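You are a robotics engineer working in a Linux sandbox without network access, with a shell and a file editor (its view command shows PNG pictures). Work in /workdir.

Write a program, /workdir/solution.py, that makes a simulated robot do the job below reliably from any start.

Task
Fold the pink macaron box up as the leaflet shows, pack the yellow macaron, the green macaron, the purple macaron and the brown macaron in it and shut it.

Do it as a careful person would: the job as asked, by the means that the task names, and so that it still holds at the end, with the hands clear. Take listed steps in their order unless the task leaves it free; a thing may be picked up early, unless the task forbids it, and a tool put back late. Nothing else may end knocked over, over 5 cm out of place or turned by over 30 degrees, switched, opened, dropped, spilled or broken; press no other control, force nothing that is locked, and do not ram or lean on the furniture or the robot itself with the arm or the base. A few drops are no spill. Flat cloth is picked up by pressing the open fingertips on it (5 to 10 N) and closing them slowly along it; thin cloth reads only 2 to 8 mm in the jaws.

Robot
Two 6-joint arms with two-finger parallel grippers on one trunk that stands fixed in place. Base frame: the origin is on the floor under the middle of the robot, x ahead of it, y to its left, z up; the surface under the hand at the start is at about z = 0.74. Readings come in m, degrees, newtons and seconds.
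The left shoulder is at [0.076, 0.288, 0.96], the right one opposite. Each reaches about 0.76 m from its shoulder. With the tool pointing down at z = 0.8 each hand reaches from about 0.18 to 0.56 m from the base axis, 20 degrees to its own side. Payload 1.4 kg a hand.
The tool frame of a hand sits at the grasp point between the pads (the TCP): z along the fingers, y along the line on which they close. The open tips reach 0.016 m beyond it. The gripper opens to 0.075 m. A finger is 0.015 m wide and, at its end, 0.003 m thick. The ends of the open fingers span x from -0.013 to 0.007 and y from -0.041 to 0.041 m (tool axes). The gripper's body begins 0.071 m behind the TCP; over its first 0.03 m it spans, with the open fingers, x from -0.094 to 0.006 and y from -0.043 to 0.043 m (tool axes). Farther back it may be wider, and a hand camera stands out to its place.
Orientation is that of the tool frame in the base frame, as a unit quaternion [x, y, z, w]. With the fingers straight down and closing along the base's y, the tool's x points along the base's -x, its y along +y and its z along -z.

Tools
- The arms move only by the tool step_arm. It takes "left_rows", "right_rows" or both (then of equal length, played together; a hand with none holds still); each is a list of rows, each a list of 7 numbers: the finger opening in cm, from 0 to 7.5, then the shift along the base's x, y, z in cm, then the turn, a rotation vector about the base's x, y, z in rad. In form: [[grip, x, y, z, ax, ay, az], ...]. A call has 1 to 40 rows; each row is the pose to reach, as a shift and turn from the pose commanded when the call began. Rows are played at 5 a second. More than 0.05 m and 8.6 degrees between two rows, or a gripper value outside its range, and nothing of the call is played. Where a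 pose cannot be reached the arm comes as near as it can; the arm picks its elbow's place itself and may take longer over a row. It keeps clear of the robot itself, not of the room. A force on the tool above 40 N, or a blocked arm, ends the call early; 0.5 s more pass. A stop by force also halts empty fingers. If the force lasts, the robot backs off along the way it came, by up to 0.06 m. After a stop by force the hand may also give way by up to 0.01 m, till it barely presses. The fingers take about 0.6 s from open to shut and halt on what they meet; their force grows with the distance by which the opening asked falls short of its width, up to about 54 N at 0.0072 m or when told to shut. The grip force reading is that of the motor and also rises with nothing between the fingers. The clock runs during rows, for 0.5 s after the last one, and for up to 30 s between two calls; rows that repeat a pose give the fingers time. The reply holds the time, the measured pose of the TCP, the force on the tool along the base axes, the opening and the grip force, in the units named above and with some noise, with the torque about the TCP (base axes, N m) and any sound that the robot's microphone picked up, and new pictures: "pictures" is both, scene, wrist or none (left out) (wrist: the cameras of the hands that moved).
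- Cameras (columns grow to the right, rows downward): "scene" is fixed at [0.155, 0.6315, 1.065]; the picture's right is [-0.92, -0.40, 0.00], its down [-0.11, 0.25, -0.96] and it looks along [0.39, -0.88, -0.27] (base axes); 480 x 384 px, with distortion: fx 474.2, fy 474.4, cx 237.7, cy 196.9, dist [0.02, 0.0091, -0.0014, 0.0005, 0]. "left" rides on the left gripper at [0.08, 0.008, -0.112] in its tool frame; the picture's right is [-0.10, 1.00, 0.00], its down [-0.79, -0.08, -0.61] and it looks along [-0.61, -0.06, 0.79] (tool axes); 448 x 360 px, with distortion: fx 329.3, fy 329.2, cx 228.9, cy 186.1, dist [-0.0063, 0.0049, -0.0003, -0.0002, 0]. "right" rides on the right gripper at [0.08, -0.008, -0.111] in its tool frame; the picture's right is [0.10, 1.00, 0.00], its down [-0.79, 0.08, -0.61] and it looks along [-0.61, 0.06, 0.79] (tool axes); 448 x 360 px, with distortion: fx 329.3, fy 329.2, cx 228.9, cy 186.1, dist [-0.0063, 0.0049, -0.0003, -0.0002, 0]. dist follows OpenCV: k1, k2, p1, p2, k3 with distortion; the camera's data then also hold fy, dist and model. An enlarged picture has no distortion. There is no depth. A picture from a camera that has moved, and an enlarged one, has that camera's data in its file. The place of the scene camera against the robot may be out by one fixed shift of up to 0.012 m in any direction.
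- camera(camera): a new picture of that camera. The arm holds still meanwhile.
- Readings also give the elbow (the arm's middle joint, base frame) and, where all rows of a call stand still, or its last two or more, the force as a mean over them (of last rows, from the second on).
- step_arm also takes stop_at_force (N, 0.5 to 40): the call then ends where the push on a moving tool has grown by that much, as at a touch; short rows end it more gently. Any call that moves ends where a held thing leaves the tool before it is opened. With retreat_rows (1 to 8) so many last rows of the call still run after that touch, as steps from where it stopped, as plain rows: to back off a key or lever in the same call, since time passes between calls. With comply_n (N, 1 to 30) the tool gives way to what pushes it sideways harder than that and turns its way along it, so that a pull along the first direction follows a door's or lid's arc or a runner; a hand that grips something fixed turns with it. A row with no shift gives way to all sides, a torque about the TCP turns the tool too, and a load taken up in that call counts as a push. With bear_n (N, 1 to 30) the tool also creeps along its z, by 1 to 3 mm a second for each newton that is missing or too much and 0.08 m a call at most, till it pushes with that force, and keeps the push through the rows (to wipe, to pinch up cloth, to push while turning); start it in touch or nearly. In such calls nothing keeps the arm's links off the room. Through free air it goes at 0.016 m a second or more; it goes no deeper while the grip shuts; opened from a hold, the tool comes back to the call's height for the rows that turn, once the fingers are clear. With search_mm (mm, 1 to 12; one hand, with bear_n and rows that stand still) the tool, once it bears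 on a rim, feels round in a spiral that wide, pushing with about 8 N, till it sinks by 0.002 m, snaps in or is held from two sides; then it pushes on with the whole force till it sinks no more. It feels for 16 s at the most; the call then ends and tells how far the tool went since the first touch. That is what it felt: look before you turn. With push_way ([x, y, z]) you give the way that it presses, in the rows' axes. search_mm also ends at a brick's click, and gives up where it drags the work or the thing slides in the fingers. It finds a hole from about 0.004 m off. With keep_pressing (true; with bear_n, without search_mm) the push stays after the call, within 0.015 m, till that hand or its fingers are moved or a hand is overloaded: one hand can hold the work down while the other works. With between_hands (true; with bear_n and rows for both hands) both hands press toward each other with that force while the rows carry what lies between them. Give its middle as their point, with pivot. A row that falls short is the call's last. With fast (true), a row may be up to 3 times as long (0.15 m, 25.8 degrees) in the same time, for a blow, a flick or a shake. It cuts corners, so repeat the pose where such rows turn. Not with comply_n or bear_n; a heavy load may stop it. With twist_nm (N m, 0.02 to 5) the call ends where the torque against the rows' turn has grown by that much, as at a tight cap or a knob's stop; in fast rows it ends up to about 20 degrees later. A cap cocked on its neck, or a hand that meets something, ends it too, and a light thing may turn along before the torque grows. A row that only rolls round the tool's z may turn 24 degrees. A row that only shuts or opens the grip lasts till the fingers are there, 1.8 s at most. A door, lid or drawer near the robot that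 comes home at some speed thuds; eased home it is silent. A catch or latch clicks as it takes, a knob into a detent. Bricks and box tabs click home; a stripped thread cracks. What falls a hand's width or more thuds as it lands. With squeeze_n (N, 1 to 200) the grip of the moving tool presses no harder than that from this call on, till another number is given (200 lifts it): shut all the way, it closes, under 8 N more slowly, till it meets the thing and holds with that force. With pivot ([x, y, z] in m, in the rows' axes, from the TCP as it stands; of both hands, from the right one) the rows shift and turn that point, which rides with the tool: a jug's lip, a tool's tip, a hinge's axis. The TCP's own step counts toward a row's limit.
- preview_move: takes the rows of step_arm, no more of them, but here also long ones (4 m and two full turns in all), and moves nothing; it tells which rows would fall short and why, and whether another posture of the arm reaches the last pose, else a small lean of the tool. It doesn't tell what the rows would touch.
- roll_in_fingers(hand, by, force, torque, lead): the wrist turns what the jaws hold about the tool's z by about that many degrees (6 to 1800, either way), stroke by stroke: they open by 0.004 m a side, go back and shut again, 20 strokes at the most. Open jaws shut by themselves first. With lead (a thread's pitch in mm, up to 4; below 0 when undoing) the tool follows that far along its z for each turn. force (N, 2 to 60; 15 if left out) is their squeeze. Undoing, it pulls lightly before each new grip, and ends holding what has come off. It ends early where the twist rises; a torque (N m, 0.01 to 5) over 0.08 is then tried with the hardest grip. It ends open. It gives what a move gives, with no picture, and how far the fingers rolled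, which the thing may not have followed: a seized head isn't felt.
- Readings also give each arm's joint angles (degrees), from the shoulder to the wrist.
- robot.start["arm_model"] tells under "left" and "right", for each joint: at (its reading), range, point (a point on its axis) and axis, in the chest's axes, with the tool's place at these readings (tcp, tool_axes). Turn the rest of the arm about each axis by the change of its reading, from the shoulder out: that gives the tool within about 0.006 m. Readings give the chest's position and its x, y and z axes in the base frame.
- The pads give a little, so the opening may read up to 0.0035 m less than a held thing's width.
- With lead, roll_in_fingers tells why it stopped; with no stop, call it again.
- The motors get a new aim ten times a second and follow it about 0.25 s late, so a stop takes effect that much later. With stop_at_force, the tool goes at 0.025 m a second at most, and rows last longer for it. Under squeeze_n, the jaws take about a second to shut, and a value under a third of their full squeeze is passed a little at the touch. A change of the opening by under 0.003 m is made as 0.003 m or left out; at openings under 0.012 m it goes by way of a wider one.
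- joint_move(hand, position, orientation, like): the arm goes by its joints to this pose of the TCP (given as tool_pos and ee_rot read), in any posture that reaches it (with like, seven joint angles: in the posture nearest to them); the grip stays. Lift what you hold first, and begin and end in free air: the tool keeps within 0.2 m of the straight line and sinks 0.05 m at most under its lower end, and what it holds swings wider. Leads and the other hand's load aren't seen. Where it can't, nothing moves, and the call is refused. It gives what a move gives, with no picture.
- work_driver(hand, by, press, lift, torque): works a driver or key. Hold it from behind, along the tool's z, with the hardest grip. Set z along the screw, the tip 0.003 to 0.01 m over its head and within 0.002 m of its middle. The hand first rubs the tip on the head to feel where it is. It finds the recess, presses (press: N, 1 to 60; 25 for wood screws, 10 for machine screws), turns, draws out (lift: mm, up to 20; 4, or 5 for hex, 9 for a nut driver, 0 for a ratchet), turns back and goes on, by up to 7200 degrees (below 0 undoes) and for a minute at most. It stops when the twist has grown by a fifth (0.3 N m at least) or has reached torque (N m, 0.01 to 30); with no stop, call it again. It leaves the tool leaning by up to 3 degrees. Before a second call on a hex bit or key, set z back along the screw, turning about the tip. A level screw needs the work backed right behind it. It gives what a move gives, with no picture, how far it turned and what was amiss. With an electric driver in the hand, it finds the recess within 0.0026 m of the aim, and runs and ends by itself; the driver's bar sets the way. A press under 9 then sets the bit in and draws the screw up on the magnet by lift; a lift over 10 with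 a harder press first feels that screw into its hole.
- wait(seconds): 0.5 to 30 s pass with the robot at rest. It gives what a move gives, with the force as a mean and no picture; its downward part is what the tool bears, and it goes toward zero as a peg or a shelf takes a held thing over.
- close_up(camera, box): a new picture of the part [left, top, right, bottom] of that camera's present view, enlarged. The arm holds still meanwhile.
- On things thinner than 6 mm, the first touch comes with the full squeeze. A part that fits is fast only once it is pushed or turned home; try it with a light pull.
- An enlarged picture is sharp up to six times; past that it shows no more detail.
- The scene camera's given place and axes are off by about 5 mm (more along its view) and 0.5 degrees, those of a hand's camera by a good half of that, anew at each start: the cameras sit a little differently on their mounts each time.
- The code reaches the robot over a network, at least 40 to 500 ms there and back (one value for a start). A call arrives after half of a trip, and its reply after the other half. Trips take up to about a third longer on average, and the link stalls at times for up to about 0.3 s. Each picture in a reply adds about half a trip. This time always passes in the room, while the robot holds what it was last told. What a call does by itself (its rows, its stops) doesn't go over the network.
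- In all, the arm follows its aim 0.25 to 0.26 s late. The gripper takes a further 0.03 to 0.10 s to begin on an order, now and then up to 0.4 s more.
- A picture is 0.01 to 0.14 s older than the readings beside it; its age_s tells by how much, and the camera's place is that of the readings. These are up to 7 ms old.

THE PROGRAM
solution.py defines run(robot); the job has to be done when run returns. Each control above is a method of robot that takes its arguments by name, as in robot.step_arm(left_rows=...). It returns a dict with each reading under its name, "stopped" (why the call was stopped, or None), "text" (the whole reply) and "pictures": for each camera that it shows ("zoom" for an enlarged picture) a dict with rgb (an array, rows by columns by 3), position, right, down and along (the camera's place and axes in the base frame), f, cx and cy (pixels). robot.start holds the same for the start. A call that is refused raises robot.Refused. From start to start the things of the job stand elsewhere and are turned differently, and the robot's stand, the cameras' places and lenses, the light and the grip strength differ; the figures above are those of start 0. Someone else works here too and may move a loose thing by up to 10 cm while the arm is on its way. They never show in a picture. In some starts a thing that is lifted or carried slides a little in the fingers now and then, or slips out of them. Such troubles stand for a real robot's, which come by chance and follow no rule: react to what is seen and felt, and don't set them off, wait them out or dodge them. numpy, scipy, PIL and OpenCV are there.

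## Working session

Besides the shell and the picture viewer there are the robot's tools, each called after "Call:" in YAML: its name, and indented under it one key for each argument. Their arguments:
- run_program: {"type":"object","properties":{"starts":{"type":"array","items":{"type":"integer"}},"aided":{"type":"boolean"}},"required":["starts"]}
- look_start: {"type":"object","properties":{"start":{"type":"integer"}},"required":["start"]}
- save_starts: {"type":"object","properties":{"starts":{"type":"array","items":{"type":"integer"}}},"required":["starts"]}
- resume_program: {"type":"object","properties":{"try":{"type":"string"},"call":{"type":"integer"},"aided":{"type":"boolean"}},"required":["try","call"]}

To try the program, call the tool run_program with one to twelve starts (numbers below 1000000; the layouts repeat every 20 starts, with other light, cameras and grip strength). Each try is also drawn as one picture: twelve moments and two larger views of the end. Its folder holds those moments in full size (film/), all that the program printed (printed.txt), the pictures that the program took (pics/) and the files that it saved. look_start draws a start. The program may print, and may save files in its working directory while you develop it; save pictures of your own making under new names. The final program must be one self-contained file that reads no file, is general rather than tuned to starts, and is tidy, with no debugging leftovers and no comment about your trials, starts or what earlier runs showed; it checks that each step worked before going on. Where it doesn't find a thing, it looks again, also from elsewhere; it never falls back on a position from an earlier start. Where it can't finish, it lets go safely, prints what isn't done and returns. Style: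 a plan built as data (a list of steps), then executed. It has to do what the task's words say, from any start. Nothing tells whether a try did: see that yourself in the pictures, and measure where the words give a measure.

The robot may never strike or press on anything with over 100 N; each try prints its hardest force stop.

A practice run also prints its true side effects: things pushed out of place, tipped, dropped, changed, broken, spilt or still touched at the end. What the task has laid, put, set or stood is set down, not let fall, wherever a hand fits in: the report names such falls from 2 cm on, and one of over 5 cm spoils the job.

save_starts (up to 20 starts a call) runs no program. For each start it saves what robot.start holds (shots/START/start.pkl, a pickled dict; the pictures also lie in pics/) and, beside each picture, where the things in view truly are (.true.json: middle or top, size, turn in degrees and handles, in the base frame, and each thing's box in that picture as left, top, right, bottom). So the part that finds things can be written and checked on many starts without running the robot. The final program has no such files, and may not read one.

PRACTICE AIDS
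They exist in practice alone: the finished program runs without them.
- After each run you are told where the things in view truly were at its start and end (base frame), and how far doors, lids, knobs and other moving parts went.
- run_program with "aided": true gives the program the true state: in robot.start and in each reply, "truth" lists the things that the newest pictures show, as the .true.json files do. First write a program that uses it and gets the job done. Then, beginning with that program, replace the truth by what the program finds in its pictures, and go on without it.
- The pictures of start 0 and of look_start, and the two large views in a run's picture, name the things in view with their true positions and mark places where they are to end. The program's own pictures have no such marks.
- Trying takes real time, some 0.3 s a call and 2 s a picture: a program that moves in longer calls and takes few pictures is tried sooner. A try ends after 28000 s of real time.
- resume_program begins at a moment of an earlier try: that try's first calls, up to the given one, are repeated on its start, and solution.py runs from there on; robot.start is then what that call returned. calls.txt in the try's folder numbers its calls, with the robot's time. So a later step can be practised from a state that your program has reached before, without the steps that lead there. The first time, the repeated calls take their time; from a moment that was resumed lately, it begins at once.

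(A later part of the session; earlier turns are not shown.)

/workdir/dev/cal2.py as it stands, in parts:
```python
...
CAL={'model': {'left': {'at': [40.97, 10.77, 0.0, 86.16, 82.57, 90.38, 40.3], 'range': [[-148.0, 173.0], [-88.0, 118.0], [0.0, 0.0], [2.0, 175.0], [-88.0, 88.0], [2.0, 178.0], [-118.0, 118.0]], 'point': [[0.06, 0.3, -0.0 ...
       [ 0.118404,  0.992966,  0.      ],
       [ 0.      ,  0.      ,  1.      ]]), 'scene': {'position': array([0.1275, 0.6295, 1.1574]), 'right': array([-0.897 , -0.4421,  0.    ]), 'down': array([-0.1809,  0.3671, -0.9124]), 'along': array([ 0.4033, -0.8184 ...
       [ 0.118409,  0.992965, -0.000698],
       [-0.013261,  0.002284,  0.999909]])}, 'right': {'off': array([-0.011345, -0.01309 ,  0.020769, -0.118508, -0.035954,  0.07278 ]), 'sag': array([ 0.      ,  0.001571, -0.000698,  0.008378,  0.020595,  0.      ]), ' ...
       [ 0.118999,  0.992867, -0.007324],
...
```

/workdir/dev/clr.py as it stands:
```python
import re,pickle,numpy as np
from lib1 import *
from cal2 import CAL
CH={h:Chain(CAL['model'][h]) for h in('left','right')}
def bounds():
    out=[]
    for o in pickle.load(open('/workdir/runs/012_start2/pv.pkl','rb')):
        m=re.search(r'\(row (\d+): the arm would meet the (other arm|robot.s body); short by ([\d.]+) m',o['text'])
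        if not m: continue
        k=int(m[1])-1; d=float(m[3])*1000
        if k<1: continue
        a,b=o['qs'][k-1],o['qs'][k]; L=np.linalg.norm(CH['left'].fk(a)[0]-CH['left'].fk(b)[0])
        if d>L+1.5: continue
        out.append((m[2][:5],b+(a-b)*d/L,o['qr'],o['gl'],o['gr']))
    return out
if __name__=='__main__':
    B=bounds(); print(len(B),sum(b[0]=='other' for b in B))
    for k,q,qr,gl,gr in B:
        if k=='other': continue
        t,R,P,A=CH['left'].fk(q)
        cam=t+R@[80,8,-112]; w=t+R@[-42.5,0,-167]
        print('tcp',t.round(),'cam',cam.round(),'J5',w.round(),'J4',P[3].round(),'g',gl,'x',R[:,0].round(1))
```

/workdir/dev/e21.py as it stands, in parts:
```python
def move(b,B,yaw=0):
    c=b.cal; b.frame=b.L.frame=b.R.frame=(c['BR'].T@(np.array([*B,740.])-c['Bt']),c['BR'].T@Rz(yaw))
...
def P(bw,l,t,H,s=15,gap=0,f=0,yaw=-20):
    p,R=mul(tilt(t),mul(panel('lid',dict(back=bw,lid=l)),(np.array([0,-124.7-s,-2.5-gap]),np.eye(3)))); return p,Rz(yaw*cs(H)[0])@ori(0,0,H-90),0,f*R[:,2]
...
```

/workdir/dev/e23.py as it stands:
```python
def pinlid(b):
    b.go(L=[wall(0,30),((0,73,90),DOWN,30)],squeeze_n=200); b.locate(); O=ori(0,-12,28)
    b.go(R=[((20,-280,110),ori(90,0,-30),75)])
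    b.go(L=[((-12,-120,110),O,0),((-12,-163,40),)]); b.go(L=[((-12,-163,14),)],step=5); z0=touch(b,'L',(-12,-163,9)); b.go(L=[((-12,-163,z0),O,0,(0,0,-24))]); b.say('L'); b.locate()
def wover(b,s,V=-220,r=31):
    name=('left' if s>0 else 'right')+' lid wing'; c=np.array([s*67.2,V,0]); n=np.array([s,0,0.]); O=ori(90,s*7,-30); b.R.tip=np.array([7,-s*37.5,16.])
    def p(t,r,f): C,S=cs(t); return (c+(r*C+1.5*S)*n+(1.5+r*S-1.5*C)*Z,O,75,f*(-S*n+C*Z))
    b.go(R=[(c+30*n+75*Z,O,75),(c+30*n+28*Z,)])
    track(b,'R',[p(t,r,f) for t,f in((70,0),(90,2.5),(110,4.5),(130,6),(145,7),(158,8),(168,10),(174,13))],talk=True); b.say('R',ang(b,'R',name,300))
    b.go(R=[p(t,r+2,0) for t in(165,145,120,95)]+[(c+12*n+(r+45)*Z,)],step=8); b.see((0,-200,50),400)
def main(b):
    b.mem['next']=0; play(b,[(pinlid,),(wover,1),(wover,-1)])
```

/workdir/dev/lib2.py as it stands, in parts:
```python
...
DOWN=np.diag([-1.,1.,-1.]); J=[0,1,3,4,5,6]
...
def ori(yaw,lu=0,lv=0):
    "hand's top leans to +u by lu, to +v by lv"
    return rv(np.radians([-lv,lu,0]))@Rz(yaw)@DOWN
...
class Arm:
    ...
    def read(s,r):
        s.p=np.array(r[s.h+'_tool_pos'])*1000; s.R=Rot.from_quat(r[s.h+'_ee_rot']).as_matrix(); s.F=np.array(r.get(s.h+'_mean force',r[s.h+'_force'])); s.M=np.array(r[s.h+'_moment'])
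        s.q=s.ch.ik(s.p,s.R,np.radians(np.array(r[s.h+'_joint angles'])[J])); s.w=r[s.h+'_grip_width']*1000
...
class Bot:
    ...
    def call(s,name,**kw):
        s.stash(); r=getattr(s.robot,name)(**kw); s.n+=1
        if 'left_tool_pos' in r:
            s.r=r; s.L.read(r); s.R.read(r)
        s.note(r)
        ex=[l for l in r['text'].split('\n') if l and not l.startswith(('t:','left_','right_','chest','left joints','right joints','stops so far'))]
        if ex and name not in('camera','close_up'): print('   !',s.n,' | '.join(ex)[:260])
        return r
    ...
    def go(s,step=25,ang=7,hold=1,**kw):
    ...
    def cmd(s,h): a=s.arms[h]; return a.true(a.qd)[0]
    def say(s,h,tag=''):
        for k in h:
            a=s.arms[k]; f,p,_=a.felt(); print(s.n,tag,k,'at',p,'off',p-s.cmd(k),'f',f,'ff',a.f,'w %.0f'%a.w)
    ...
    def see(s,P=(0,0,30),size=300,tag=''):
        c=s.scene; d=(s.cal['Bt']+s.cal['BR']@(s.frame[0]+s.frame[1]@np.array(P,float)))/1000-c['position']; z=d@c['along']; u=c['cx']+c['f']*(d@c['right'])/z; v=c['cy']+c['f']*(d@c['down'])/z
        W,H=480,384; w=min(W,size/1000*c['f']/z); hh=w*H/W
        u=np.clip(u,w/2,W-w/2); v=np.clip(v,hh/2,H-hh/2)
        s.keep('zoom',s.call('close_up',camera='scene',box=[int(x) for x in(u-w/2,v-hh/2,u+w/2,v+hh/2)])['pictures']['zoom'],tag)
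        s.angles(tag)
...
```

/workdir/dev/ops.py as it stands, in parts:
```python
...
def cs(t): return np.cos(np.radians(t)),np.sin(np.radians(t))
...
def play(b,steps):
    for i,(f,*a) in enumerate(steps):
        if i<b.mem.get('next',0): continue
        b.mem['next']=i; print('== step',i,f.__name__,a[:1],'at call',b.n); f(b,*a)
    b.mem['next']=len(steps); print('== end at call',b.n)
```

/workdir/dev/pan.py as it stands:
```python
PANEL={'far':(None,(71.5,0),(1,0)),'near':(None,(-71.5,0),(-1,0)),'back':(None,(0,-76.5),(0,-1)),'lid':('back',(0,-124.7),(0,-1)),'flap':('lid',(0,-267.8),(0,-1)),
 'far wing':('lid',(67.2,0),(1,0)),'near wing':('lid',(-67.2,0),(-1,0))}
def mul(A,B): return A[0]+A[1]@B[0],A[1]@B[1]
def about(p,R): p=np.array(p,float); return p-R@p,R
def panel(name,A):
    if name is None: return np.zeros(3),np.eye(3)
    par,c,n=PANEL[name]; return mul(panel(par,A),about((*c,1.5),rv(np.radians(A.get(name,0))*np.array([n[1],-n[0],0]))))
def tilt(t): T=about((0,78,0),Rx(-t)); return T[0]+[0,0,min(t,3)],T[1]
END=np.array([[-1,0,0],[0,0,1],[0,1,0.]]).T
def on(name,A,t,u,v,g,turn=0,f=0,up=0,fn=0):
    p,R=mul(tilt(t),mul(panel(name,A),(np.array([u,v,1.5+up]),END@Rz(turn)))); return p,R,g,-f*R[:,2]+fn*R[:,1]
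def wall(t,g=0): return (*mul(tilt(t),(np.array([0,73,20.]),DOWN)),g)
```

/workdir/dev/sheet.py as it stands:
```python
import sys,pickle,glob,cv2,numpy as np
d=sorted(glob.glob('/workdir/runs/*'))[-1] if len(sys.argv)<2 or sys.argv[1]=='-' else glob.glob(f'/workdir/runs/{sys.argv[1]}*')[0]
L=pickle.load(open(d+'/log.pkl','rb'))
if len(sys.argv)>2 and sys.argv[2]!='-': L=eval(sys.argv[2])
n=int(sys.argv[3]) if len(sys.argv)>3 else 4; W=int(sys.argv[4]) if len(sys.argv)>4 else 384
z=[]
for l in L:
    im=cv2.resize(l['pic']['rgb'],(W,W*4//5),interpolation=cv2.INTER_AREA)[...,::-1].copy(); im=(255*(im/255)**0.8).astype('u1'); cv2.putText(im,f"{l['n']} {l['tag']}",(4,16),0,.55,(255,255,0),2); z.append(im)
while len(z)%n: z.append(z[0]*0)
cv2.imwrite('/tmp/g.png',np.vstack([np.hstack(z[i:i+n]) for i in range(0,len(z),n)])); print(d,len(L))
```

```bash
cd /workdir/dev; cat > e24.py <<'E'
def unpin(b):
    b.R.tip=np.array([0,0,16.]); b.go(R=[((*b.cmd('R')[:2],140),),((0,-330,140),ori(0,0,-20),0)])
    p=b.cmd('L'); b.go(L=[(p,),(p+[0,0,3],),(p+[0,15,40],),((0,-100,110),),((0,73,110),DOWN,40)],step=12)
def up(b):
    T=42; b.go(L=[wall(3)]); move(b,(340,100)); b.go(L=[wall(3)],R=[((0,-360,130),ori(0,0,-30),0),((0,-350,60),ori(0,0,-55))]); b.go(L=[wall(14),wall(28),wall(T)])
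    b.go(R=[P(0,0,T,20,100,80),P(0,0,T,14,15,15)])
    S=((0,3,T,14),(8,8,31,14),(18,10,20,14),(28,10,10,14),(40,10,-2,15))
    b.go(R=[P(*x,f=min(x[0]/4,3.5)) for x in S],L=[wall(x[2]) for x in S],step=50,ang=12); b.see((0,-100,80),500); b.say('R')
    b.go(R=[P(bw,10,0,H,f=3.8) for bw,H in((55,20),(72,28),(90,35))],step=6); b.see((0,-100,80),500); b.say('R')
    b.go(R=[P(bw,10,0,H) for bw,H in((72,28),(55,20),(42,15))]+[P(36,10,0,15,50,22)],L=[wall(0)],step=8); b.see((0,-100,80),500)
def horn(lean,g,z=32,out=0,f=0):
    C,S=cs(lean); return (np.array([0,78-g/2*C+out*S,z+g/2*S+out*C]),ori(0,0,lean),g,(0,-f,0))
def shut(b,s=30):
    b.go(L=[wall(0,25),((0,73,32),DOWN,25),((0,73,32),DOWN,0)],hold=3,squeeze_n=35)
    b.go(R=[P(36,10,0,15,s,12),P(38,10,0,15,s)]+[P(bw,l,0,H,s,f=f) for bw,l,H,f in((55,12,20,2),(72,14,28,3),(88,16,35,4))],step=6); b.see((0,0,80),400); b.say('LR')
    b.go(R=[P(90,l,0,H,s,f=f) for l,H,f in((22,38,6),(30,42,7))],step=4); b.see((0,0,80),400); b.say('LR'); print('== pivot',b.n)
    b.go(L=[horn(0,13,f=2),horn(10,16,f=3),horn(20,19,f=3),horn(32,22,f=3)],ang=4); b.see((0,0,80),400); b.say('LR')
    for part in(((42,48),(55,54)),((65,58),(72,61)),((78,64),(82,65))):
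        b.go(R=[P(90,l,0,H,s,f=7) for l,H in part],step=3); b.see((0,0,80),400); b.say('LR')
    print('== out',b.n); b.go(L=[horn(32,22,out=10),horn(32,22,out=60)],step=6); b.see((0,0,80),400)
    b.go(R=[P(90,l,0,65,s,f=f) for l,f in((86,8),(90,10))],step=3,hold=3); b.see((0,0,80),400); b.say('R'); print('== release',b.n)
    b.go(R=[P(90,90,0,65,s),P(90,90,0,65,s,60)],step=6); b.see((0,0,80),400)
def main(b):
    b.mem['next']=0; play(b,[(unpin,),(grab,),(up,),(shut,)])
E
RES="062 326" ./mk ops.py pan.py e21.py e23.py e24.py
```

```text
calls 359

step 2 up [] at call 330 {'low': (1, 5)}
```

Call:
resume_program:
  try: "062_start2"
  call: 326
  aided: true

```text
start 2: the program ran to its end; ended at 687 s after 33 calls; force stops 0; side effects: mac box lid is still touched; picture: runs/063_start2/film.png
truly, at the start (base frame, m): pink macaron box middle [0.332, -0.008, 0.741], turned -173.0 degrees; macaron middle [0.535, 0.101, 0.757], turned 91.0 degrees; pink macaron box inside top [0.332, -0.009, 0.743], turned -173.0 degrees; macaron middle [0.537, 0.021, 0.757], turned 131.0 degrees; macaron middle [0.538, -0.059, 0.757], turned 171.0 degrees; macaron middle [0.54, -0.139, 0.757], turned -149.0 degrees; pink macaron box back wall middle [0.343, -0.108, 0.741], turned to -0.0 degrees (shut 90.0, open 0.0); pink macaron box right back ear middle [0.249, -0.118, 0.741], turned to 0.0 degrees (shut 90.0, open 0.0); pink macaron box lid middle [0.355, -0.203, 0.741], turned to 0.0 degrees (shut 90.0, open 0.0); pink macaron box right lid wing middle [0.27, -0.216, 0.741], turned to 0.0 degrees (shut 90.0, open 0.0); pink macaron box right side middle [0.237, -0.019, 0.741], turned to -0.0 degrees (shut 90.0, open 0.0); pink macaron box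 left back ear middle [0.438, -0.096, 0.741], turned to 0.0 degrees (shut 90.0, open 0.0); pink macaron box left lid wing middle [0.44, -0.196, 0.741], turned to 0.0 degrees (shut 90.0, open 0.0); pink macaron box right front ear middle [0.225, 0.083, 0.741], turned to -0.0 degrees (shut 90.0, open 0.0); pink macaron box left side middle [0.427, 0.003, 0.741], turned to -0.0 degrees (shut 90.0, open 0.0); pink macaron box front wall middle [0.32, 0.092, 0.741], turned to -0.0 degrees (shut 90.0, open 0.0)
truly, at the end (base frame, m): pink macaron box middle [0.338, 0.138, 0.741], turned 178.0 degrees; pink macaron box inside top [0.338, 0.136, 0.743], turned 178.0 degrees; macaron middle [0.538, -0.059, 0.757], turned 171.0 degrees; macaron middle [0.54, -0.139, 0.757], turned -149.0 degrees; pink macaron box lid middle [0.336, 0.058, 0.847], turned to 56.5 degrees (shut 90.0, open 0.0); pink macaron box wall top middle [0.34, 0.211, 0.79], turned to 81.4 degrees (shut 90.0, open 0.0); pink macaron box lid flap middle [0.337, 0.101, 0.906], turned to 94.9 degrees (shut 90.0, open 0.0); pink macaron box left lid wing middle [0.401, 0.074, 0.844], turned to 97.8 degrees (shut 90.0, open 0.0); pink macaron box inner wall middle [0.34, 0.208, 0.767], turned to 97.7 degrees (shut 90.0, open 0.0); pink macaron box front wall middle [0.34, 0.215, 0.766], turned to 89.5 degrees (shut 90.0, open 0.0); pink macaron box right lid wing middle [0.271, 0.078, 0.844], turned to 96.7 degrees (shut 90.0, open 0.0); pink macaron box back wall middle [0.335, 0.047, 0.761], turned to 54.0 degrees (shut 90.0, open 0.0); pink macaron box left back ear middle [0.381, 0.062, 0.766], turned to 87.0 degrees (shut 90.0, open 0.0); pink macaron box right back ear middle [0.291, 0.065, 0.766],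 turned to 87.0 degrees (shut 90.0, open 0.0); pink macaron box left side middle [0.41, 0.136, 0.766], turned to 89.6 degrees (shut 90.0, open 0.0); pink macaron box right side middle [0.266, 0.14, 0.766], turned to 89.6 degrees (shut 90.0, open 0.0)
truly, parts that move: pink macaron box back wall turns from 90 (shut) to 0 (open) degrees: -0 at the start, -0 to 90.5 on the way, 54 at the end; pink macaron box right back ear turns from 90 (shut) to 0 (open) degrees: 0 at the start, 0 to 90.1 on the way, 87 at the end; pink macaron box lid turns from 90 (shut) to 0 (open) degrees: 0 at the start, 0 to 94.1 on the way, 56.5 at the end; pink macaron box right lid wing turns from 90 (shut) to 0 (open) degrees: 0 at the start, 0 to 172 on the way, 96.7 at the end; pink macaron box right side turns from 90 (shut) to 0 (open) degrees: -0 at the start, -0 to 89.6 on the way, 89.6 at the end; pink macaron box left back ear turns from 90 (shut) to 0 (open) degrees: 0 at the start, 0 to 90.1 on the way, 87 at the end; pink macaron box left lid wing turns from 90 (shut) to 0 (open) degrees: 0 at the start, 0 to 172 on the way, 97.8 at the end; pink macaron box right front ear turns from 90 (shut) to 0 (open) degrees: -0 at the start, -0 to -0 on the way, -0 at the end
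 off [-0.5  1.6  1.5] f [-0.1  0.   4.7] ff [ 0.   3.7 -0.7] w 0
   340  box 1 3 -0.6 tilt 0 bw=36 rbe=84 l=9 rlw=97 rs=89 lbe~90 llw=98 rfe~90 ls=89 fw=90 lfe~90 wt=82 iw=99 lf=95
== step 3 shut [] at call 340
   343  box -2 2 -0.6 tilt 1 bw=89 rbe=90 l=16 rlw=97 rs=89 lbe=90 llw=98 rfe~90 ls=89 fw=90 lfe~90 wt=82 iw=99 lf~95
343  L at [-0.3 73.7 33.7] off [-0.3  0.7  1.7] f [-0.7 -0.1 -2.6] ff [0. 0. 0.] w 9
343  R at [ -0.4 -74.   80.5] off [-0.4  0.8  0.7] f [-0.3  0.6  4.3] ff [ 0.   3.9 -1. ] w 0
   345  box -2 5 -0.8 tilt 0 bw=90 rbe=90 l=29 rlw=97 rs=89 lbe=90 llw=98 rfe~90 ls=89 fw=90 lfe~90 wt=82 iw=99 lf~95
345  L at [ 0.4 75.6 33.6] off [0.4 2.6 1.6] f [-1.  -0.2 -2.1] ff [0. 0. 0.] w 9
345  R at [  1.7 -59.6  81.5] off [1.7 5.4 3.8] f [0.1 1.9 0.9] ff [ 0.   6.1 -3.5] w 0
== pivot 345
   347  box -2 5 -1.5 tilt 0 bw=90 rbe=90 l=28 rlw=97 rs~89 lbe=90 llw=98 rfe~90 ls=89 fw=90 lfe~90 wt=81 iw=98 lf~95
347  L at [-0.8 71.7 36.3] off [-0.8  3.  -1.5] f [ 0.2 -2.6 -0.9] ff [ 0. -3.  0.] w 23
347  R at [  0.8 -61.5  79.2] off [0.8 3.4 1.6] f [-0.6  2.   0.8] ff [ 0.   6.1 -3.5] w 0
   349  box -1 3 -1.5 tilt 0 bw=90 rbe=90 l=52 rlw=97 rs~89 lbe=90 llw=98 rfe~90 ls~89 fw=90 lfe~90 wt=81 iw=98 lf=95
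349  L at [ 0.1 70.4 36.6] off [ 0.1  1.7 -1.2] f [-0.5 -1.9 -0.8] ff [ 0. -3.  0.] w 23
349  R at [  0.1 -50.5  71.4] off [0.2 3.7 1.2] f [ 2.5  3.5 -3.6] ff [ 0.   4.  -5.7] w 0
   351  box -2 2 -1.1 tilt 0 bw=90 rbe=90 l=69 rlw=97 rs~89 lbe=90 llw=98 rfe~90 ls~89 fw=90 lfe~90 wt=81 iw=98 lf=103
351  L at [-3.3 68.2 37.9] off [-3.3 -0.4  0.1] f [ 4.7 -0.3 -0.4] ff [ 0. -3.  0.] w 22
351  R at [  0.6 -46.6  63.8] off [0.6 2.6 1. ] f [ 1.8  4.4 -7.6] ff [ 0.   2.2 -6.7] w 0
   353  box -2 1 -1.1 tilt 0 bw=90 rbe=90 l=82 rlw=97 rs~89 lbe=90 llw=98 rfe~90 ls~89 fw=90 lfe~90 wt=81 iw=98 lf=117
353  L at [ 1.3 70.2 35.7] off [ 1.3  1.6 -2.1] f [-3.  -1.3  2.2] ff [ 0. -3.  0.] w 22
353  R at [ -0.6 -44.9  56.8] off [-0.6  2.5 -1. ] f [ 4.   3.4 -6.6] ff [ 0.   1.  -6.9] w 0
== out 353
   355  box -2 1 -1.1 tilt 0 bw=88 rbe=89 l=89 rlw=97 rs~89 lbe=89 llw=98 rfe~90 ls~89 fw=90 lfe~90 wt=81 iw=98 lf=95
   357  box -2 1 -1.5 tilt 0 bw=89 rbe=90 l=94 rlw=97 rs~89 lbe=90 llw=98 rfe~90 ls~89 fw=90 lfe~90 wt=81 iw=98 lf=95
357  R at [  1.9 -44.2  52. ] off [ 2.   2.4 -1.7] f [-0.   0.2 -8.4] ff [  0.   0. -10.] w 0
== release 357
   359  box -2 38 -1.5 tilt 0 bw=54 rbe=87 l=56 rlw=97 rs~89 lbe=87 llw=98 rfe~90 ls~89 fw=90 lfe~90 wt=81 iw=98 lf=95
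== end at call 359
```

```bash
cd /workdir/dev; python3 sheet.py - - 5 384
```

```text
/workdir/runs/063_start2 12
```

View /tmp/g.png

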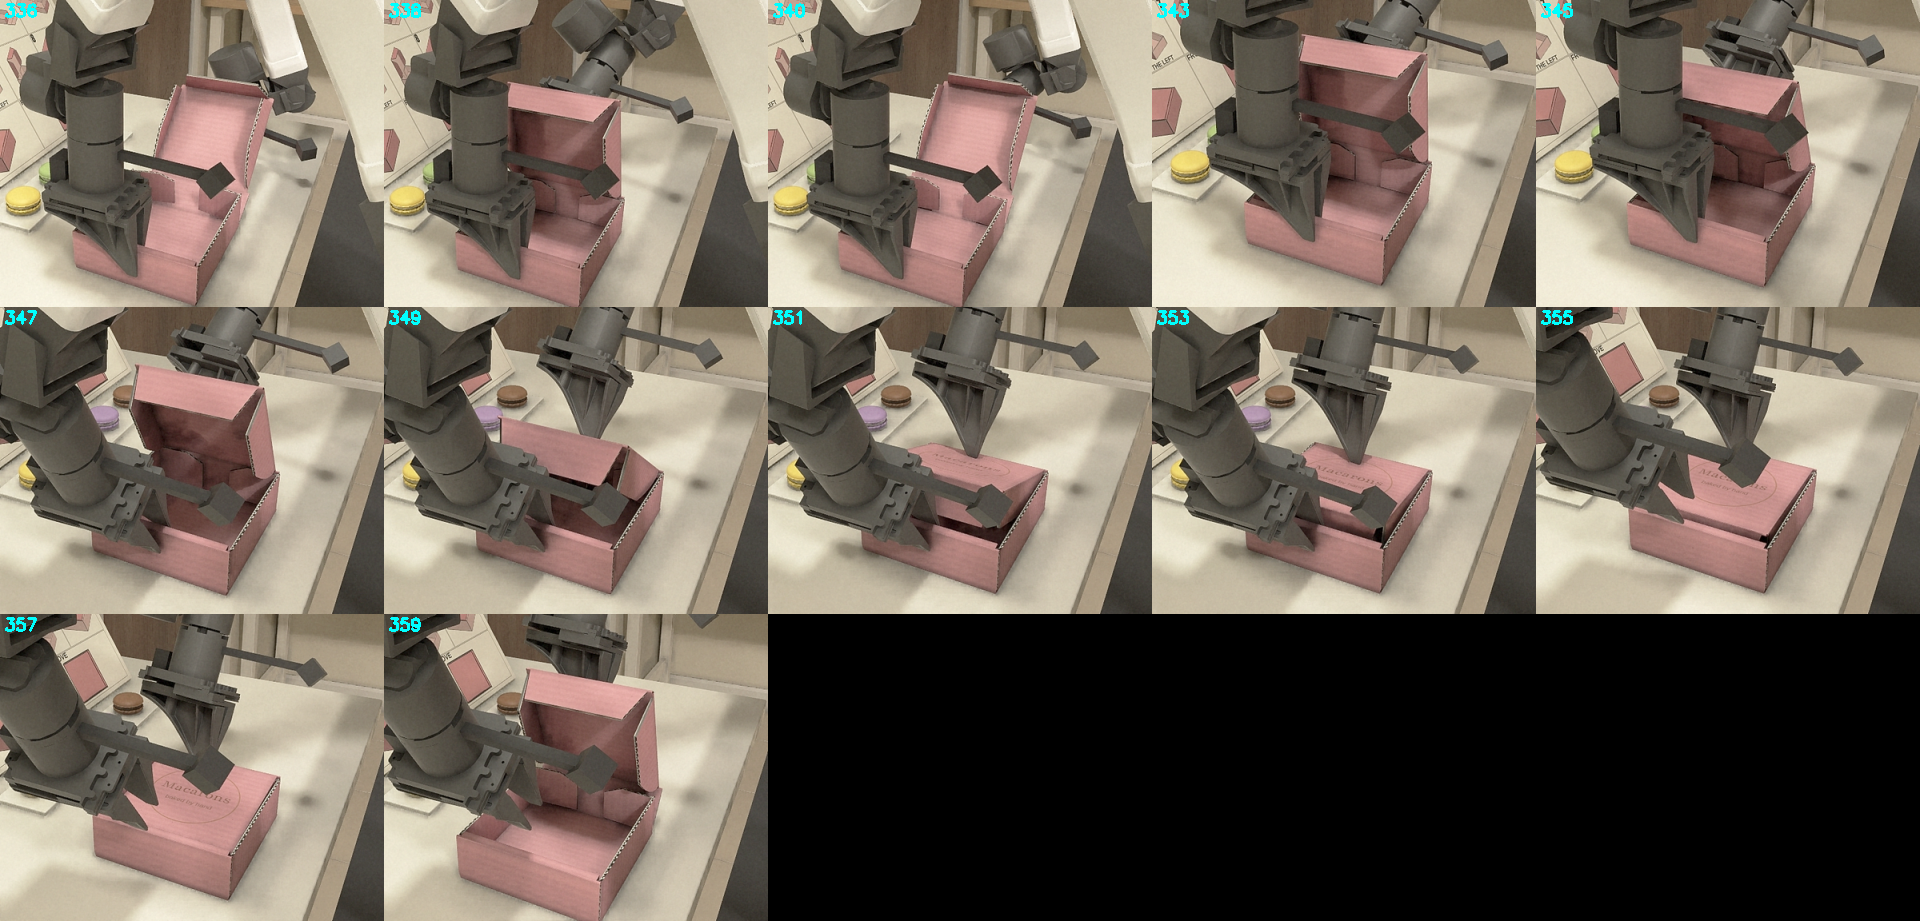

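```bash
cd /workdir/dev; cat > e25.py <<'E'
def hg(lean,z): C,S=cs(lean); return 9.8*C+(51.2-z)*S+2.5
def H_(lean,z=30,out=0,f=0): return horn(lean,hg(lean,z),z,out,f)
def shut(b,s=48):
    look=lambda:(b.see((0,20,80),330),b.say('LR'))
    def Q(l,H,f,fv=0): x=P(90,l,0,H,s,f=f); return (*x[:3],x[3]+[0,fv,0])
    b.go(L=[wall(0,25),((0,73,30),DOWN,25),((0,73,30),DOWN,0)],hold=3,squeeze_n=35)
    b.go(R=[P(36,10,0,15,s,12),P(38,10,0,15,s)]+[P(bw,l,0,H,s,f=f) for bw,l,H,f in((55,13,20,1.5),(72,16,28,2.5),(88,19,35,3))],step=6); look()
    b.go(R=[Q(26,40,4.5)],step=4); print('== pivot',b.n)
    b.go(L=[H_(l,f=2) for l in(0,12,25,38,50)],ang=4); look()
    b.go(R=[Q(42,48,4.5),Q(55,54,4.5),Q(68,58,5)],step=3); look(); print('== horn',b.n)
    for lean,l,f,fv in((40,68,6,0),(30,68,7,1),(20,70,8,1),(16,76,10,1),(20,80,11,1)):
        b.go(L=[H_(lean)],R=[Q(l,60,f,fv)],step=2,ang=3,hold=2); look()
    print('== out',b.n); b.go(L=[H_(28),H_(28,out=10),H_(28,out=60)],R=[Q(82,62,8,2)],step=6); look()
    b.go(R=[Q(86,65,9,2),Q(90,65,12,2)],step=3,hold=3); look(); print('== release',b.n)
    b.go(R=[P(90,90,0,65,s),P(90,90,0,65,s,60)],step=3); look(); b.call('wait',seconds=10); look()
def main(b):
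    b.mem['next']=0; play(b,[(pinlid,),(wover,1),(wover,-1),(unpin,),(grab,),(up,),(shut,)])
E
sed -i 's/talk=True); b.say(.R.,ang(b,.R.,name,300))/talk=False); b.say("R",ang(b,"R",name,300))/' e23.py
RES="059 285" ./mk ops.py pan.py e21.py e23.py e24.py e25.py
```

```text
calls 366

step 5 up [] at call 330 {'low': (1, 5)}
```

Call:
resume_program:
  try: "059_start2"
  call: 285
  aided: true

```text
start 2: the program ran to its end; ended at 693 s after 75 calls; force stops 0; side effects: none; picture: runs/064_start2/film.png
truly, at the start (base frame, m): pink macaron box middle [0.332, -0.008, 0.741], turned -173.0 degrees; macaron middle [0.535, 0.101, 0.757], turned 91.0 degrees; pink macaron box inside top [0.332, -0.009, 0.743], turned -173.0 degrees; macaron middle [0.537, 0.021, 0.757], turned 131.0 degrees; macaron middle [0.538, -0.059, 0.757], turned 171.0 degrees; macaron middle [0.54, -0.139, 0.757], turned -149.0 degrees; pink macaron box back wall middle [0.343, -0.108, 0.741], turned to -0.0 degrees (shut 90.0, open 0.0); pink macaron box right back ear middle [0.249, -0.118, 0.741], turned to 0.0 degrees (shut 90.0, open 0.0); pink macaron box lid middle [0.355, -0.203, 0.741], turned to 0.0 degrees (shut 90.0, open 0.0); pink macaron box right lid wing middle [0.27, -0.216, 0.741], turned to 0.0 degrees (shut 90.0, open 0.0); pink macaron box right side middle [0.237, -0.019, 0.741], turned to -0.0 degrees (shut 90.0, open 0.0); pink macaron box left back ear middle [0.438, -0.096, 0.741], turned to 0.0 degrees (shut 90.0, open 0.0); pink macaron box left lid wing middle [0.44, -0.196, 0.741], turned to 0.0 degrees (shut 90.0, open 0.0); pink macaron box right front ear middle [0.225, 0.083, 0.741], turned to -0.0 degrees (shut 90.0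, open 0.0); pink macaron box left side middle [0.427, 0.003, 0.741], turned to -0.0 degrees (shut 90.0, open 0.0); pink macaron box front wall middle [0.32, 0.092, 0.741], turned to -0.0 degrees (shut 90.0, open 0.0)
truly, at the end (base frame, m): pink macaron box middle [0.337, 0.105, 0.741], turned 180.0 degrees; macaron middle [0.535, 0.101, 0.757], turned 91.0 degrees; pink macaron box inside top [0.337, 0.104, 0.743], turned 180.0 degrees; macaron middle [0.537, 0.021, 0.757], turned 131.0 degrees; macaron middle [0.538, -0.059, 0.757], turned 171.0 degrees; macaron middle [0.54, -0.139, 0.757], turned -149.0 degrees; pink macaron box wall top middle [0.338, 0.179, 0.79], turned to 83.4 degrees (shut 90.0, open 0.0); pink macaron box front wall middle [0.338, 0.182, 0.766], turned to 89.5 degrees (shut 90.0, open 0.0); pink macaron box inner wall middle [0.338, 0.175, 0.767], turned to 96.5 degrees (shut 90.0, open 0.0); pink macaron box lid flap middle [0.338, 0.171, 0.766], turned to 84.7 degrees (shut 90.0, open 0.0); pink macaron box lid middle [0.337, 0.098, 0.787], turned to 94.1 degrees (shut 90.0, open 0.0); pink macaron box back wall middle [0.337, 0.028, 0.766], turned to 87.5 degrees (shut 90.0, open 0.0); pink macaron box left back ear middle [0.382, 0.032, 0.766], turned to 89.4 degrees (shut 90.0, open 0.0); pink macaron box left lid wing middle [0.402, 0.101, 0.769], turned to 96.5 degrees (shut 90.0, open 0.0); pink macaron box right lid wing middle [0.272, 0.101, 0.769], turned to 96.6 degrees (shut 90.0, open 0.0); pink macaron box left side middle [0.409, 0.105, 0.766], turned to 89.6 degrees (shut 90.0, open 0.0)
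truly, parts that move: pink macaron box back wall turns from 90 (shut) to 0 (open) degrees: -0 at the start, -1.3 to 90.5 on the way, 87.5 at the end; pink macaron box right back ear turns from 90 (shut) to 0 (open) degrees: 0 at the start, 0 to 90 on the way, 89.4 at the end; pink macaron box lid turns from 90 (shut) to 0 (open) degrees: 0 at the start, -0.3 to 94.1 on the way, 94.1 at the end; pink macaron box right lid wing turns from 90 (shut) to 0 (open) degrees: 0 at the start, 0 to 172 on the way, 96.6 at the end; pink macaron box right side turns from 90 (shut) to 0 (open) degrees: -0 at the start, -0 to 90 on the way, 88.9 at the end; pink macaron box left back ear turns from 90 (shut) to 0 (open) degrees: 0 at the start, 0 to 90 on the way, 89.4 at the end; pink macaron box left lid wing turns from 90 (shut) to 0 (open) degrees: 0 at the start, -0.8 to 172 on the way, 96.5 at the end; pink macaron box right front ear turns from 90 (shut) to 0 (open) degrees: -0 at the start, -0 to -0 on the way, -0 at the end
t [  0.6 -32.   73.9] off [0.7 1.5 2.5] f [ 1.8  5.1 -8. ] ff [ 0.   2.2 -5.6] w 0
   346  box -2 3 -0.4 tilt 0 bw=90 rbe=90 l=65 rlw=97 rs~89 lbe=90 llw=97 rfe~90 ls~89 fw=90 lfe~90 wt=82 iw=97 lf=94
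346  L at [ 1.6 73.7 32.8] off [ 1.7  5.  -2.6] f [-1.6 -1.2  4.2] ff [0. 0. 0.] w 21
346  R at [  1.8 -30.4  73.9] off [1.9 3.1 2.5] f [-0.3  2.9 -7.2] ff [ 0.   3.6 -6.5] w 0
   348  box -2 3 -0.4 tilt 0 bw=90 rbe=90 l=69 rlw=97 rs~89 lbe=90 llw=97 rfe~90 ls~89 fw=90 lfe~90 wt=82 iw=97 lf=103
348  L at [ 1.3 73.3 31.3] off [ 1.3  4.2 -2. ] f [-0.3 -1.3  3.4] ff [0. 0. 0.] w 18
348  R at [  1.1 -29.3  69.7] off [ 1.1  3.5 -0.1] f [ 1.5  1.9 -4.4] ff [ 0.   3.7 -7.5] w 0
   350  box -2 3 -0.4 tilt 0 bw=89 rbe=90 l=72 rlw=97 rs~89 lbe=90 llw=97 rfe~90 ls~89 fw=90 lfe~90 wt=82 iw=97 lf=103
350  L at [ 0.3 74.7 31.5] off [ 0.3  5.2 -1. ] f [ 1.1 -1.9  1.6] ff [0. 0. 0.] w 18
350  R at [  0.5 -28.3  70.5] off [0.5 2.6 5.3] f [  1.3   6.6 -14.7] ff [ 0.   3.4 -9.7] w 0
   352  box -2 4 -0.4 tilt 0 bw=90 rbe=90 l=75 rlw=97 rs~89 lbe=90 llw=97 rfe~90 ls~89 fw=90 lfe~90 wt=82 iw=97 lf=106
352  L at [ 1.4 72.7 31.3] off [ 1.4  3.6 -2. ] f [-1.6 -0.2 -0.5] ff [0. 0. 0.] w 18
352  R at [  1.1 -25.5  67.1] off [1.1 4.5 5.1] f [  0.9   6.1 -14.9] ff [  0.    2.9 -10.8] w 0
== out 352
   354  box -3 5 -0.4 tilt 0 bw=87 rbe=89 l=88 rlw=97 rs~89 lbe=89 llw=97 rfe~90 ls~89 fw=89 lfe~90 wt=82 iw=97 lf=90
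354  L at [ 0.  99.2 87.2] off [ 0.   2.3 -0.7] f [-0.1 -1.5 -0.2] ff [0. 0. 0.] w 21
354  R at [  1.7 -26.5  57.1] off [ 1.7  3.  -3.2] f [ 0.6  1.6 -3.8] ff [ 0.   3.1 -7.9] w 0
   356  box -3 5 -0.4 tilt 0 bw=89 rbe=90 l=93 rlw=97 rs~89 lbe=90 llw=96 rfe~90 ls~89 fw=90 lfe~90 wt=83 iw=97 lf=86
356  L at [ 0.3 98.7 87.7] off [ 0.3  1.9 -0.2] f [-0.3 -0.5  0.1] ff [0. 0. 0.] w 21
356  R at [  2.3 -22.3  52. ] off [ 2.3  6.2 -1.7] f [ 0.6 -0.2 -8.3] ff [  0.   2. -12.] w 0
== release 356
   358  box -3 5 -0.4 tilt 0 bw=88 rbe=89 l=94 rlw=97 rs~89 lbe=89 llw=96 rfe~90 ls~89 fw=90 lfe~90 wt=83 iw=96 lf=85
358  L at [ 1.2 98.6 87.9] off [ 1.2  1.8 -0. ] f [-1.5 -0.6 -0.7] ff [0. 0. 0.] w 21
358  R at [  0.8 -30.1 112.8] off [ 0.8 -1.6 -0.9] f [-0.   1.3  1.5] ff [0. 0. 0.] w 0
   360  box -3 5 -0.4 tilt 0 bw=88 rbe=89 l=94 rlw=97 rs~89 lbe=89 llw=96 rfe~90 ls~89 fw=90 lfe~90 wt=83 iw=96 lf=85
360  L at [ 1.1 98.8 88.3] off [1.1 1.9 0.4] f [-0.8 -1.1 -1.1] ff [0. 0. 0.] w 21
360  R at [  1.5 -29.1 115. ] off [ 1.5 -0.5  1.3] f [-0.7  0.6  0.5] ff [0. 0. 0.] w 0
== end at call 360
```

```bash
cd /workdir/dev; python3 sheet.py - 'L[-12:]' 4 384
```

```text
/workdir/runs/064_start2 12
```

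View /tmp/g.png

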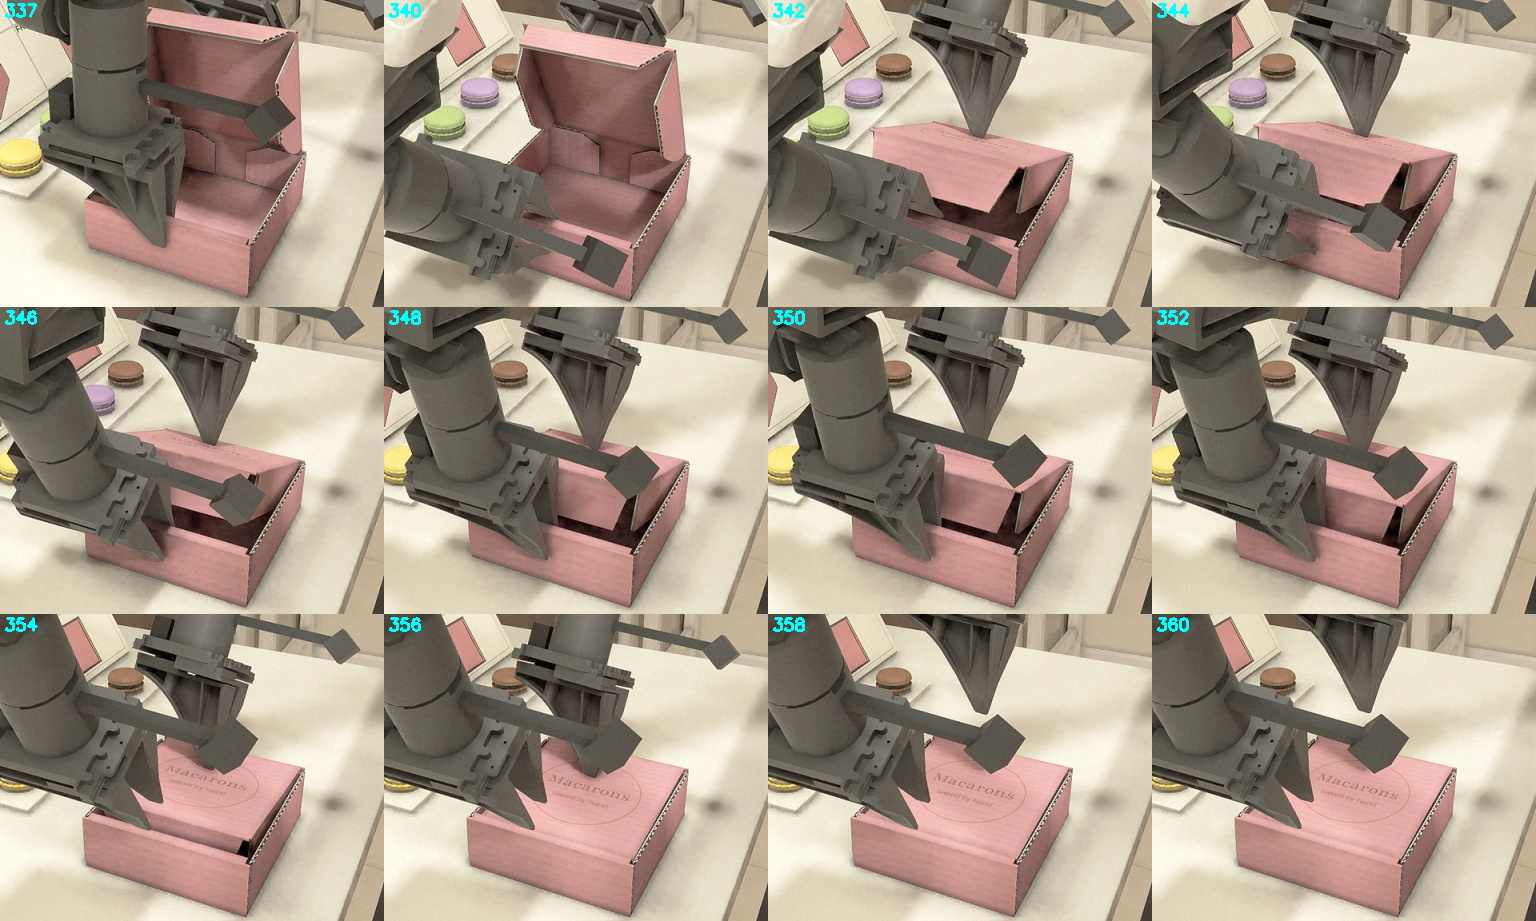

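```bash
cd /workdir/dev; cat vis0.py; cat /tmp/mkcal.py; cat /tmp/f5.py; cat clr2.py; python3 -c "
exec(open('cal2.py').read())
import numpy as np
for h in ('left','right'): print(h,{k:(np.round(np.degrees(v),2) if k in('off','sag') else np.round(v,3)) for k,v in CAL[h].items()})"
```

```text
import cv2,numpy as np,pickle
from scipy.spatial.transform import Rotation as Rot
from scipy.optimize import least_squares
from scipy.ndimage import map_coordinates
np.set_printoptions(precision=3,suppress=True,linewidth=170)
def rv(v): return Rot.from_rotvec(v).as_matrix()
def logR(R): return Rot.from_matrix(R).as_rotvec()
HALF=[(50.5,-307.5),(61,-269.5),(67.3,-269),(67.3,-262),(105.5,-246),(105.5,-171),(96,-153),(84,-139),(69,-130),(69.5,-124.7),(69.5,-76.5),(73.5,-76.5),(73.5,-130.5),(107,-130.5),(118,-113),(118,-74),(119.7,-73),(119.7,73),(118,74),(118,113),(107,131),(73.5,131),(73.5,76.5),(71.5,76.5),(71.5,124),(68,124.6),(68,131.4),(64.5,176),(56,176),(54,179),(23,179),(21,176)]
def outline(H): 
    H=np.array(H,float); return np.vstack([H,H[::-1]*[-1,1]])
def samples(H,step=4):
    P=outline(H); out=[]
    for i in range(len(P)):
        a,b=P[i],P[(i+1)%len(P)]; L=np.linalg.norm(b-a)
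        if L<9: continue
        t=(b-a)/L; n=np.array([t[1],-t[0]])
        slit=69.2<abs(a[0])<74 and 69.2<abs(b[0])<74
        if slit: continue
        for s in np.linspace(3,L-3,max(2,int(L/step))): out.append([*(a+t*s),*n,i])
    return np.array(out)
def camT(p):
    R=np.c_[p['right'],p['down'],p['along']]; u,_,v=np.linalg.svd(R); return np.array(p['position']),u@v
def proj(p,X):
    x=X[...,0]/X[...,2];y=X[...,1]/X[...,2]
    if 'dist' in p:
        k1,k2,p1,p2,k3=p['dist'];r=x*x+y*y;g=1+r*(k1+r*(k2+r*k3))
        x,y=x*g+2*p1*x*y+p2*(r+2*x*x),y*g+p1*(r+2*y*y)+2*p2*x*y
    return np.stack([p['cx']+p['f']*x,p['cy']+p.get('fy',p['f'])*y],-1)
def pinkmap(rgb):
    im=cv2.GaussianBlur(rgb.astype('f4'),(0,0),0.6)
    return im[...,0]+0.55*im[...,2]-1.55*im[...,1]-0.0*im[...,1],im.mean(2)
def find(p,pm,lum,t,R,S,rng):
    X=np.c_[S[:,:2],np.zeros(len(S))]/1000; N=np.c_[S[:,2:4],np.zeros(len(S))]
    Xc=(X-t)@R; ok=Xc[:,2]>0.03
    a=proj(p,Xc); tg=proj(p,(X+np.c_[-N[:,1],N[:,0],N[:,2]]*1e-3-t)@R)-a; nn=proj(p,(X+N*1e-3-t)@R)-a
    n=np.c_[tg[:,1],-tg[:,0]];n/=np.linalg.norm(n,axis=1)[:,None];n*=np.sign((n*nn).sum(1))[:,None]
    k=np.arange(-rng-3,rng+3.01,0.5); Q=a[:,None]+n[:,None]*k[None,:,None]
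    Hh,W=pm.shape
    ok&=((Q>1)&(Q<[W-2,Hh-2])).all((1,2))
    pr=map_coordinates(pm,[Q[...,1],Q[...,0]],order=1); lu=map_coordinates(lum,[Q[...,1],Q[...,0]],order=1)
    g=pr[:,:-12]-pr[:,12:]
    g2=pr[:,4:-8]-pr[:,8:-4]
    j=np.argmax(g+g2,1); i=np.arange(len(S))
    hi,lo=pr[i,j],pr[i,j+12]
    w=np.clip((pr[i[:,None],j[:,None]+np.arange(13)]-lo[:,None])/np.maximum(hi-lo,1)[:,None],0,1)
    off=k[j]+(w.sum(1)-0.5)*0.5
    ok&=(hi-lo>15)&(lo<0.5*hi)&(lu[i,np.minimum(j+14,len(k)-1)]>0.75*lu[i,j])
    return X[ok],n[ok],(a+n*off[:,None])[ok],S[ok]
def fit(p,t,R,S,rngs=(20,10,5,3,3)):
    pm,lum=pinkmap(p['rgb']); t0,R0=t,R; x=np.zeros(6)
    for rg in rngs:
        X,n,q,SS=find(p,pm,lum,t,R,S,rg)
        if len(X)<10: return None
        def f(x): return np.r_[((proj(p,(X-t0-x[:3])@(rv(x[3:])@R0))-q)*n).sum(1),x[:3]/0.02,x[3:]/0.08]
        s=least_squares(f,x,loss='cauchy',f_scale=max(0.5,rg/6),x_scale=[.001]*3+[.003]*3); x=s.x
        t,R=t0+x[:3],rv(x[3:])@R0
    return dict(t=t,R=R,res=f(x)[:-6],X=X,n=n,q=q,S=SS,cov=np.linalg.inv(s.jac.T@s.jac))
import pickle,numpy as np,sys
sys.path.insert(0,'/workdir/dev')
from lib1 import *
np.set_printoptions(precision=6)
st=pickle.load(open('/workdir/shots/2/start.pkl','rb'))
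c=np.array([332,-8,740.]);B=Rz(6.8)
raw=dict(left=([0.11,0.8,0.05,-0.06,1.28,-1.87],[0.64,-5.9,3.22],[0,0.02,0,0.63,1.55,0],[-0.04,-0.77,0]),right=([-0.65,-0.75,1.19,-6.79,-2.06,4.17],[-23.53,-5.44,-3.08],[0,0.09,-0.04,0.48,1.18,0],[-0.42,-1.24,-0.03]))
cal=dict(model=st['arm_model'],Bt=c,BR=B,scene={k:v for k,v in st['pictures']['scene'].items() if k!='rgb'})
for h,(o,bt,g,tl) in raw.items():
    E=rv(np.radians(tl)); p0=Chain(st['arm_model'][h]).pt[0]
    cal[h]=dict(off=np.radians(o),sag=np.radians(g),Bt=E.T@(c-bt-p0)+p0,BR=E.T@B)
open('/workdir/dev/cal2.py','w').write('from numpy import array\nCAL='+repr(cal)+'\n')
import sys; sys.path.insert(0,'/workdir/dev')
from vis0 import *; from kin0 import *
np.set_printoptions(precision=2)
st=pickle.load(open('/workdir/shots/2/start.pkl','rb'))
D,HALF=pickle.load(open('/tmp/D.pkl','rb'))
c=np.array([0.332,-0.008,0.743])
for h in D:
  ch=Chain(st['arm_model'][h])
  for d in D[h]:
    t,R,P,A=ch.fk(d['q'],True); d['tau']=np.cross(A,t-P)@d['F'][:3]+A@d['F'][3:]; d['T0']=(t,R)
    d['W']=np.linalg.cholesky(np.linalg.inv(d['fit']['cov'])).T
  ct0=np.mean([d['Rt'].T@(d['t']-d['p']) for d in D[h]],0)
  blocks=dict(off=(6,.1),bt=(3,.03),byaw=(1,.02),btilt=(2,.03),cam=(3,.004),camr=(3,.006),grav=(6,.02),fric=(6,.02),gain=(6,.03),sign=(6,.02),tool=(3,.03),toolr=(3,.1),len=(18,.005),axis=(18,.02))
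  for mode in('off bt','off bt cam camr','off bt cam camr btilt byaw','off bt cam camr grav','off bt cam camr grav fric','off bt cam camr grav fric gain','off bt cam camr grav fric btilt byaw','off bt cam camr grav fric len','off bt cam camr grav fric axis'):
    ks=mode.split(); sig=np.concatenate([[blocks[k][1]]*blocks[k][0] for k in ks])
    def un(x):
        X={k:np.zeros(v[0]) for k,v in blocks.items()};i=0
        for k in ks: X[k]=x[i:i+blocks[k][0]];i+=blocks[k][0]
        return X
    import copy
    def f(x,show=False):
        X=un(x); out=[];B=rv([0,0,np.radians(6.8)]); E=rv(np.r_[X['btilt'],X['byaw']])
        c2=copy.copy(ch);c2.pt=ch.pt+X['len'].reshape(6,3);c2.ax=ch.ax+X['axis'].reshape(6,3);c2.ax/=np.linalg.norm(c2.ax,axis=1)[:,None]
        for d in D[h]:
            dq=X['off']+X['grav']*(d['g']-[0,8,4.7,0,0,0])+X['fric']*d['tau']+X['gain']*(d['q']-ch.at)
            t,R=c2.fk(d['q']+dq); t0,R0=d['T0']; ct=R0.T@(d['t']-t0)+X['cam'];cR=rv(X['camr'])@R0.T@d['R']
            t,R=t+R@ct,R@cR
            R=E@R;t=E@(t-ch.pt[0])+ch.pt[0]+X['bt']
            r=d['fit']; out.append(d['W']@np.r_[B.T@(t-c)-r['t'],logR(B.T@R@r['R'].T)]/np.sqrt(len(r['X'])))
        if show: return np.array(out)
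        return np.r_[np.concatenate(out)*8,x/sig]
    s=least_squares(f,np.zeros(len(sig)),x_scale=0.01,max_nfev=12);X=un(s.x)
    o=np.linalg.norm(f(s.x,True),axis=1)
    print(h,'px rms %.3f'%np.sqrt((o**2).mean()),' '.join(k+str((X[k]*(1000 if k in('bt','cam','len') else 57.3)).round(2)) for k in ks))
from clr import *
from scipy.optimize import least_squares
from scipy.spatial import cKDTree
def boxpts(lo,hi,st=8):
    g=np.stack(np.meshgrid(*[np.linspace(a,b,max(2,int((b-a)/st)+1)) for a,b in zip(lo,hi)],indexing='ij'),-1).reshape(-1,3)
    return g[((g==lo)|(g==hi)).any(1)]
def hand(g,side=1):
    parts={}
    f=[]
    for z in np.linspace(16,-71,14):
        th=3+(min(16-z,70))/70*19; x0=max(-94,-11-(16-z)*1.2)
        for x in np.linspace(x0,7,max(2,int((7-x0)/8))):
            for s in(1,-1): f+=[[x,s*(g/2+th),z],[x,s*g/2,z]]
    parts['finger']=np.array(f); parts['body']=boxpts([-94,-43,-101],[6,43,-71])
    parts['wrist']=np.array([[-42.5+30*np.cos(t),30*np.sin(t),z] for t in np.arange(0,6.28,.4) for z in np.arange(-105,-200,-10)])
    parts['cam']=boxpts([-14,-14,-14],[14,14,14],7)+[80,8*side,-112]
    parts['stalk']=np.array([[x,0,-125] for x in range(-10,70,8)])
    return parts
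def world(h,q,g):
    t,R,P,A=CH[h].fk(q); p={k:v@R.T+t for k,v in hand(g,1 if h=='left' else -1).items()}
    return p,P
if __name__=='__main__':
  B=bounds()
  for k,q,qr,gl,gr in B:
    if k=='other': continue
    p,P=world('left',q,gl)
    o=[]
    for n,X in p.items():
        d=np.hypot(np.maximum(X[:,0]-145,0),np.maximum(X[:,2]-845,0)); i=d.argmin(); o.append((d[i],n,X[i].round()))
    o.sort(key=lambda x:x[0]); print('%.0f %s %s | %.0f %s'%(*o[0],*o[1][:2]))
  res=[]
  for k,q,qr,gl,gr in B:
    if k!='other': continue
    p,P=world('left',q,gl); r,Pr=world('right',qr,gr); o=[]
    for n,X in p.items():
        T=cKDTree(X)
        for m,Y in r.items(): o.append((T.query(Y)[0].min(),n,m))
    res.append(min(o))
  import collections
  D=collections.defaultdict(list)
  for d,n,m in res: D[tuple(sorted((n,m)))].append(int(d))
  for k,v in D.items(): print(k,sorted(v))
left {'off': array([ 0.11,  0.8 ,  0.05, -0.06,  1.28, -1.87]), 'sag': array([0.  , 0.02, 0.  , 0.63, 1.55, 0.  ]), 'Bt': array([328.884,  -1.971, 732.939]), 'BR': array([[ 0.993, -0.118,  0.013],
       [ 0.118,  0.993, -0.001],
       [-0.013,  0.002,  1.   ]])}
right {'off': array([-0.65, -0.75,  1.19, -6.79, -2.06,  4.17]), 'sag': array([ 0.  ,  0.09, -0.04,  0.48,  1.18,  0.  ]), 'Bt': array([351.519,  -1.101, 738.913]), 'BR': array([[ 0.993, -0.119,  0.022],
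       [ 0.119,  0.993, -0.007],
       [-0.021,  0.01 ,  1.   ]])}
```

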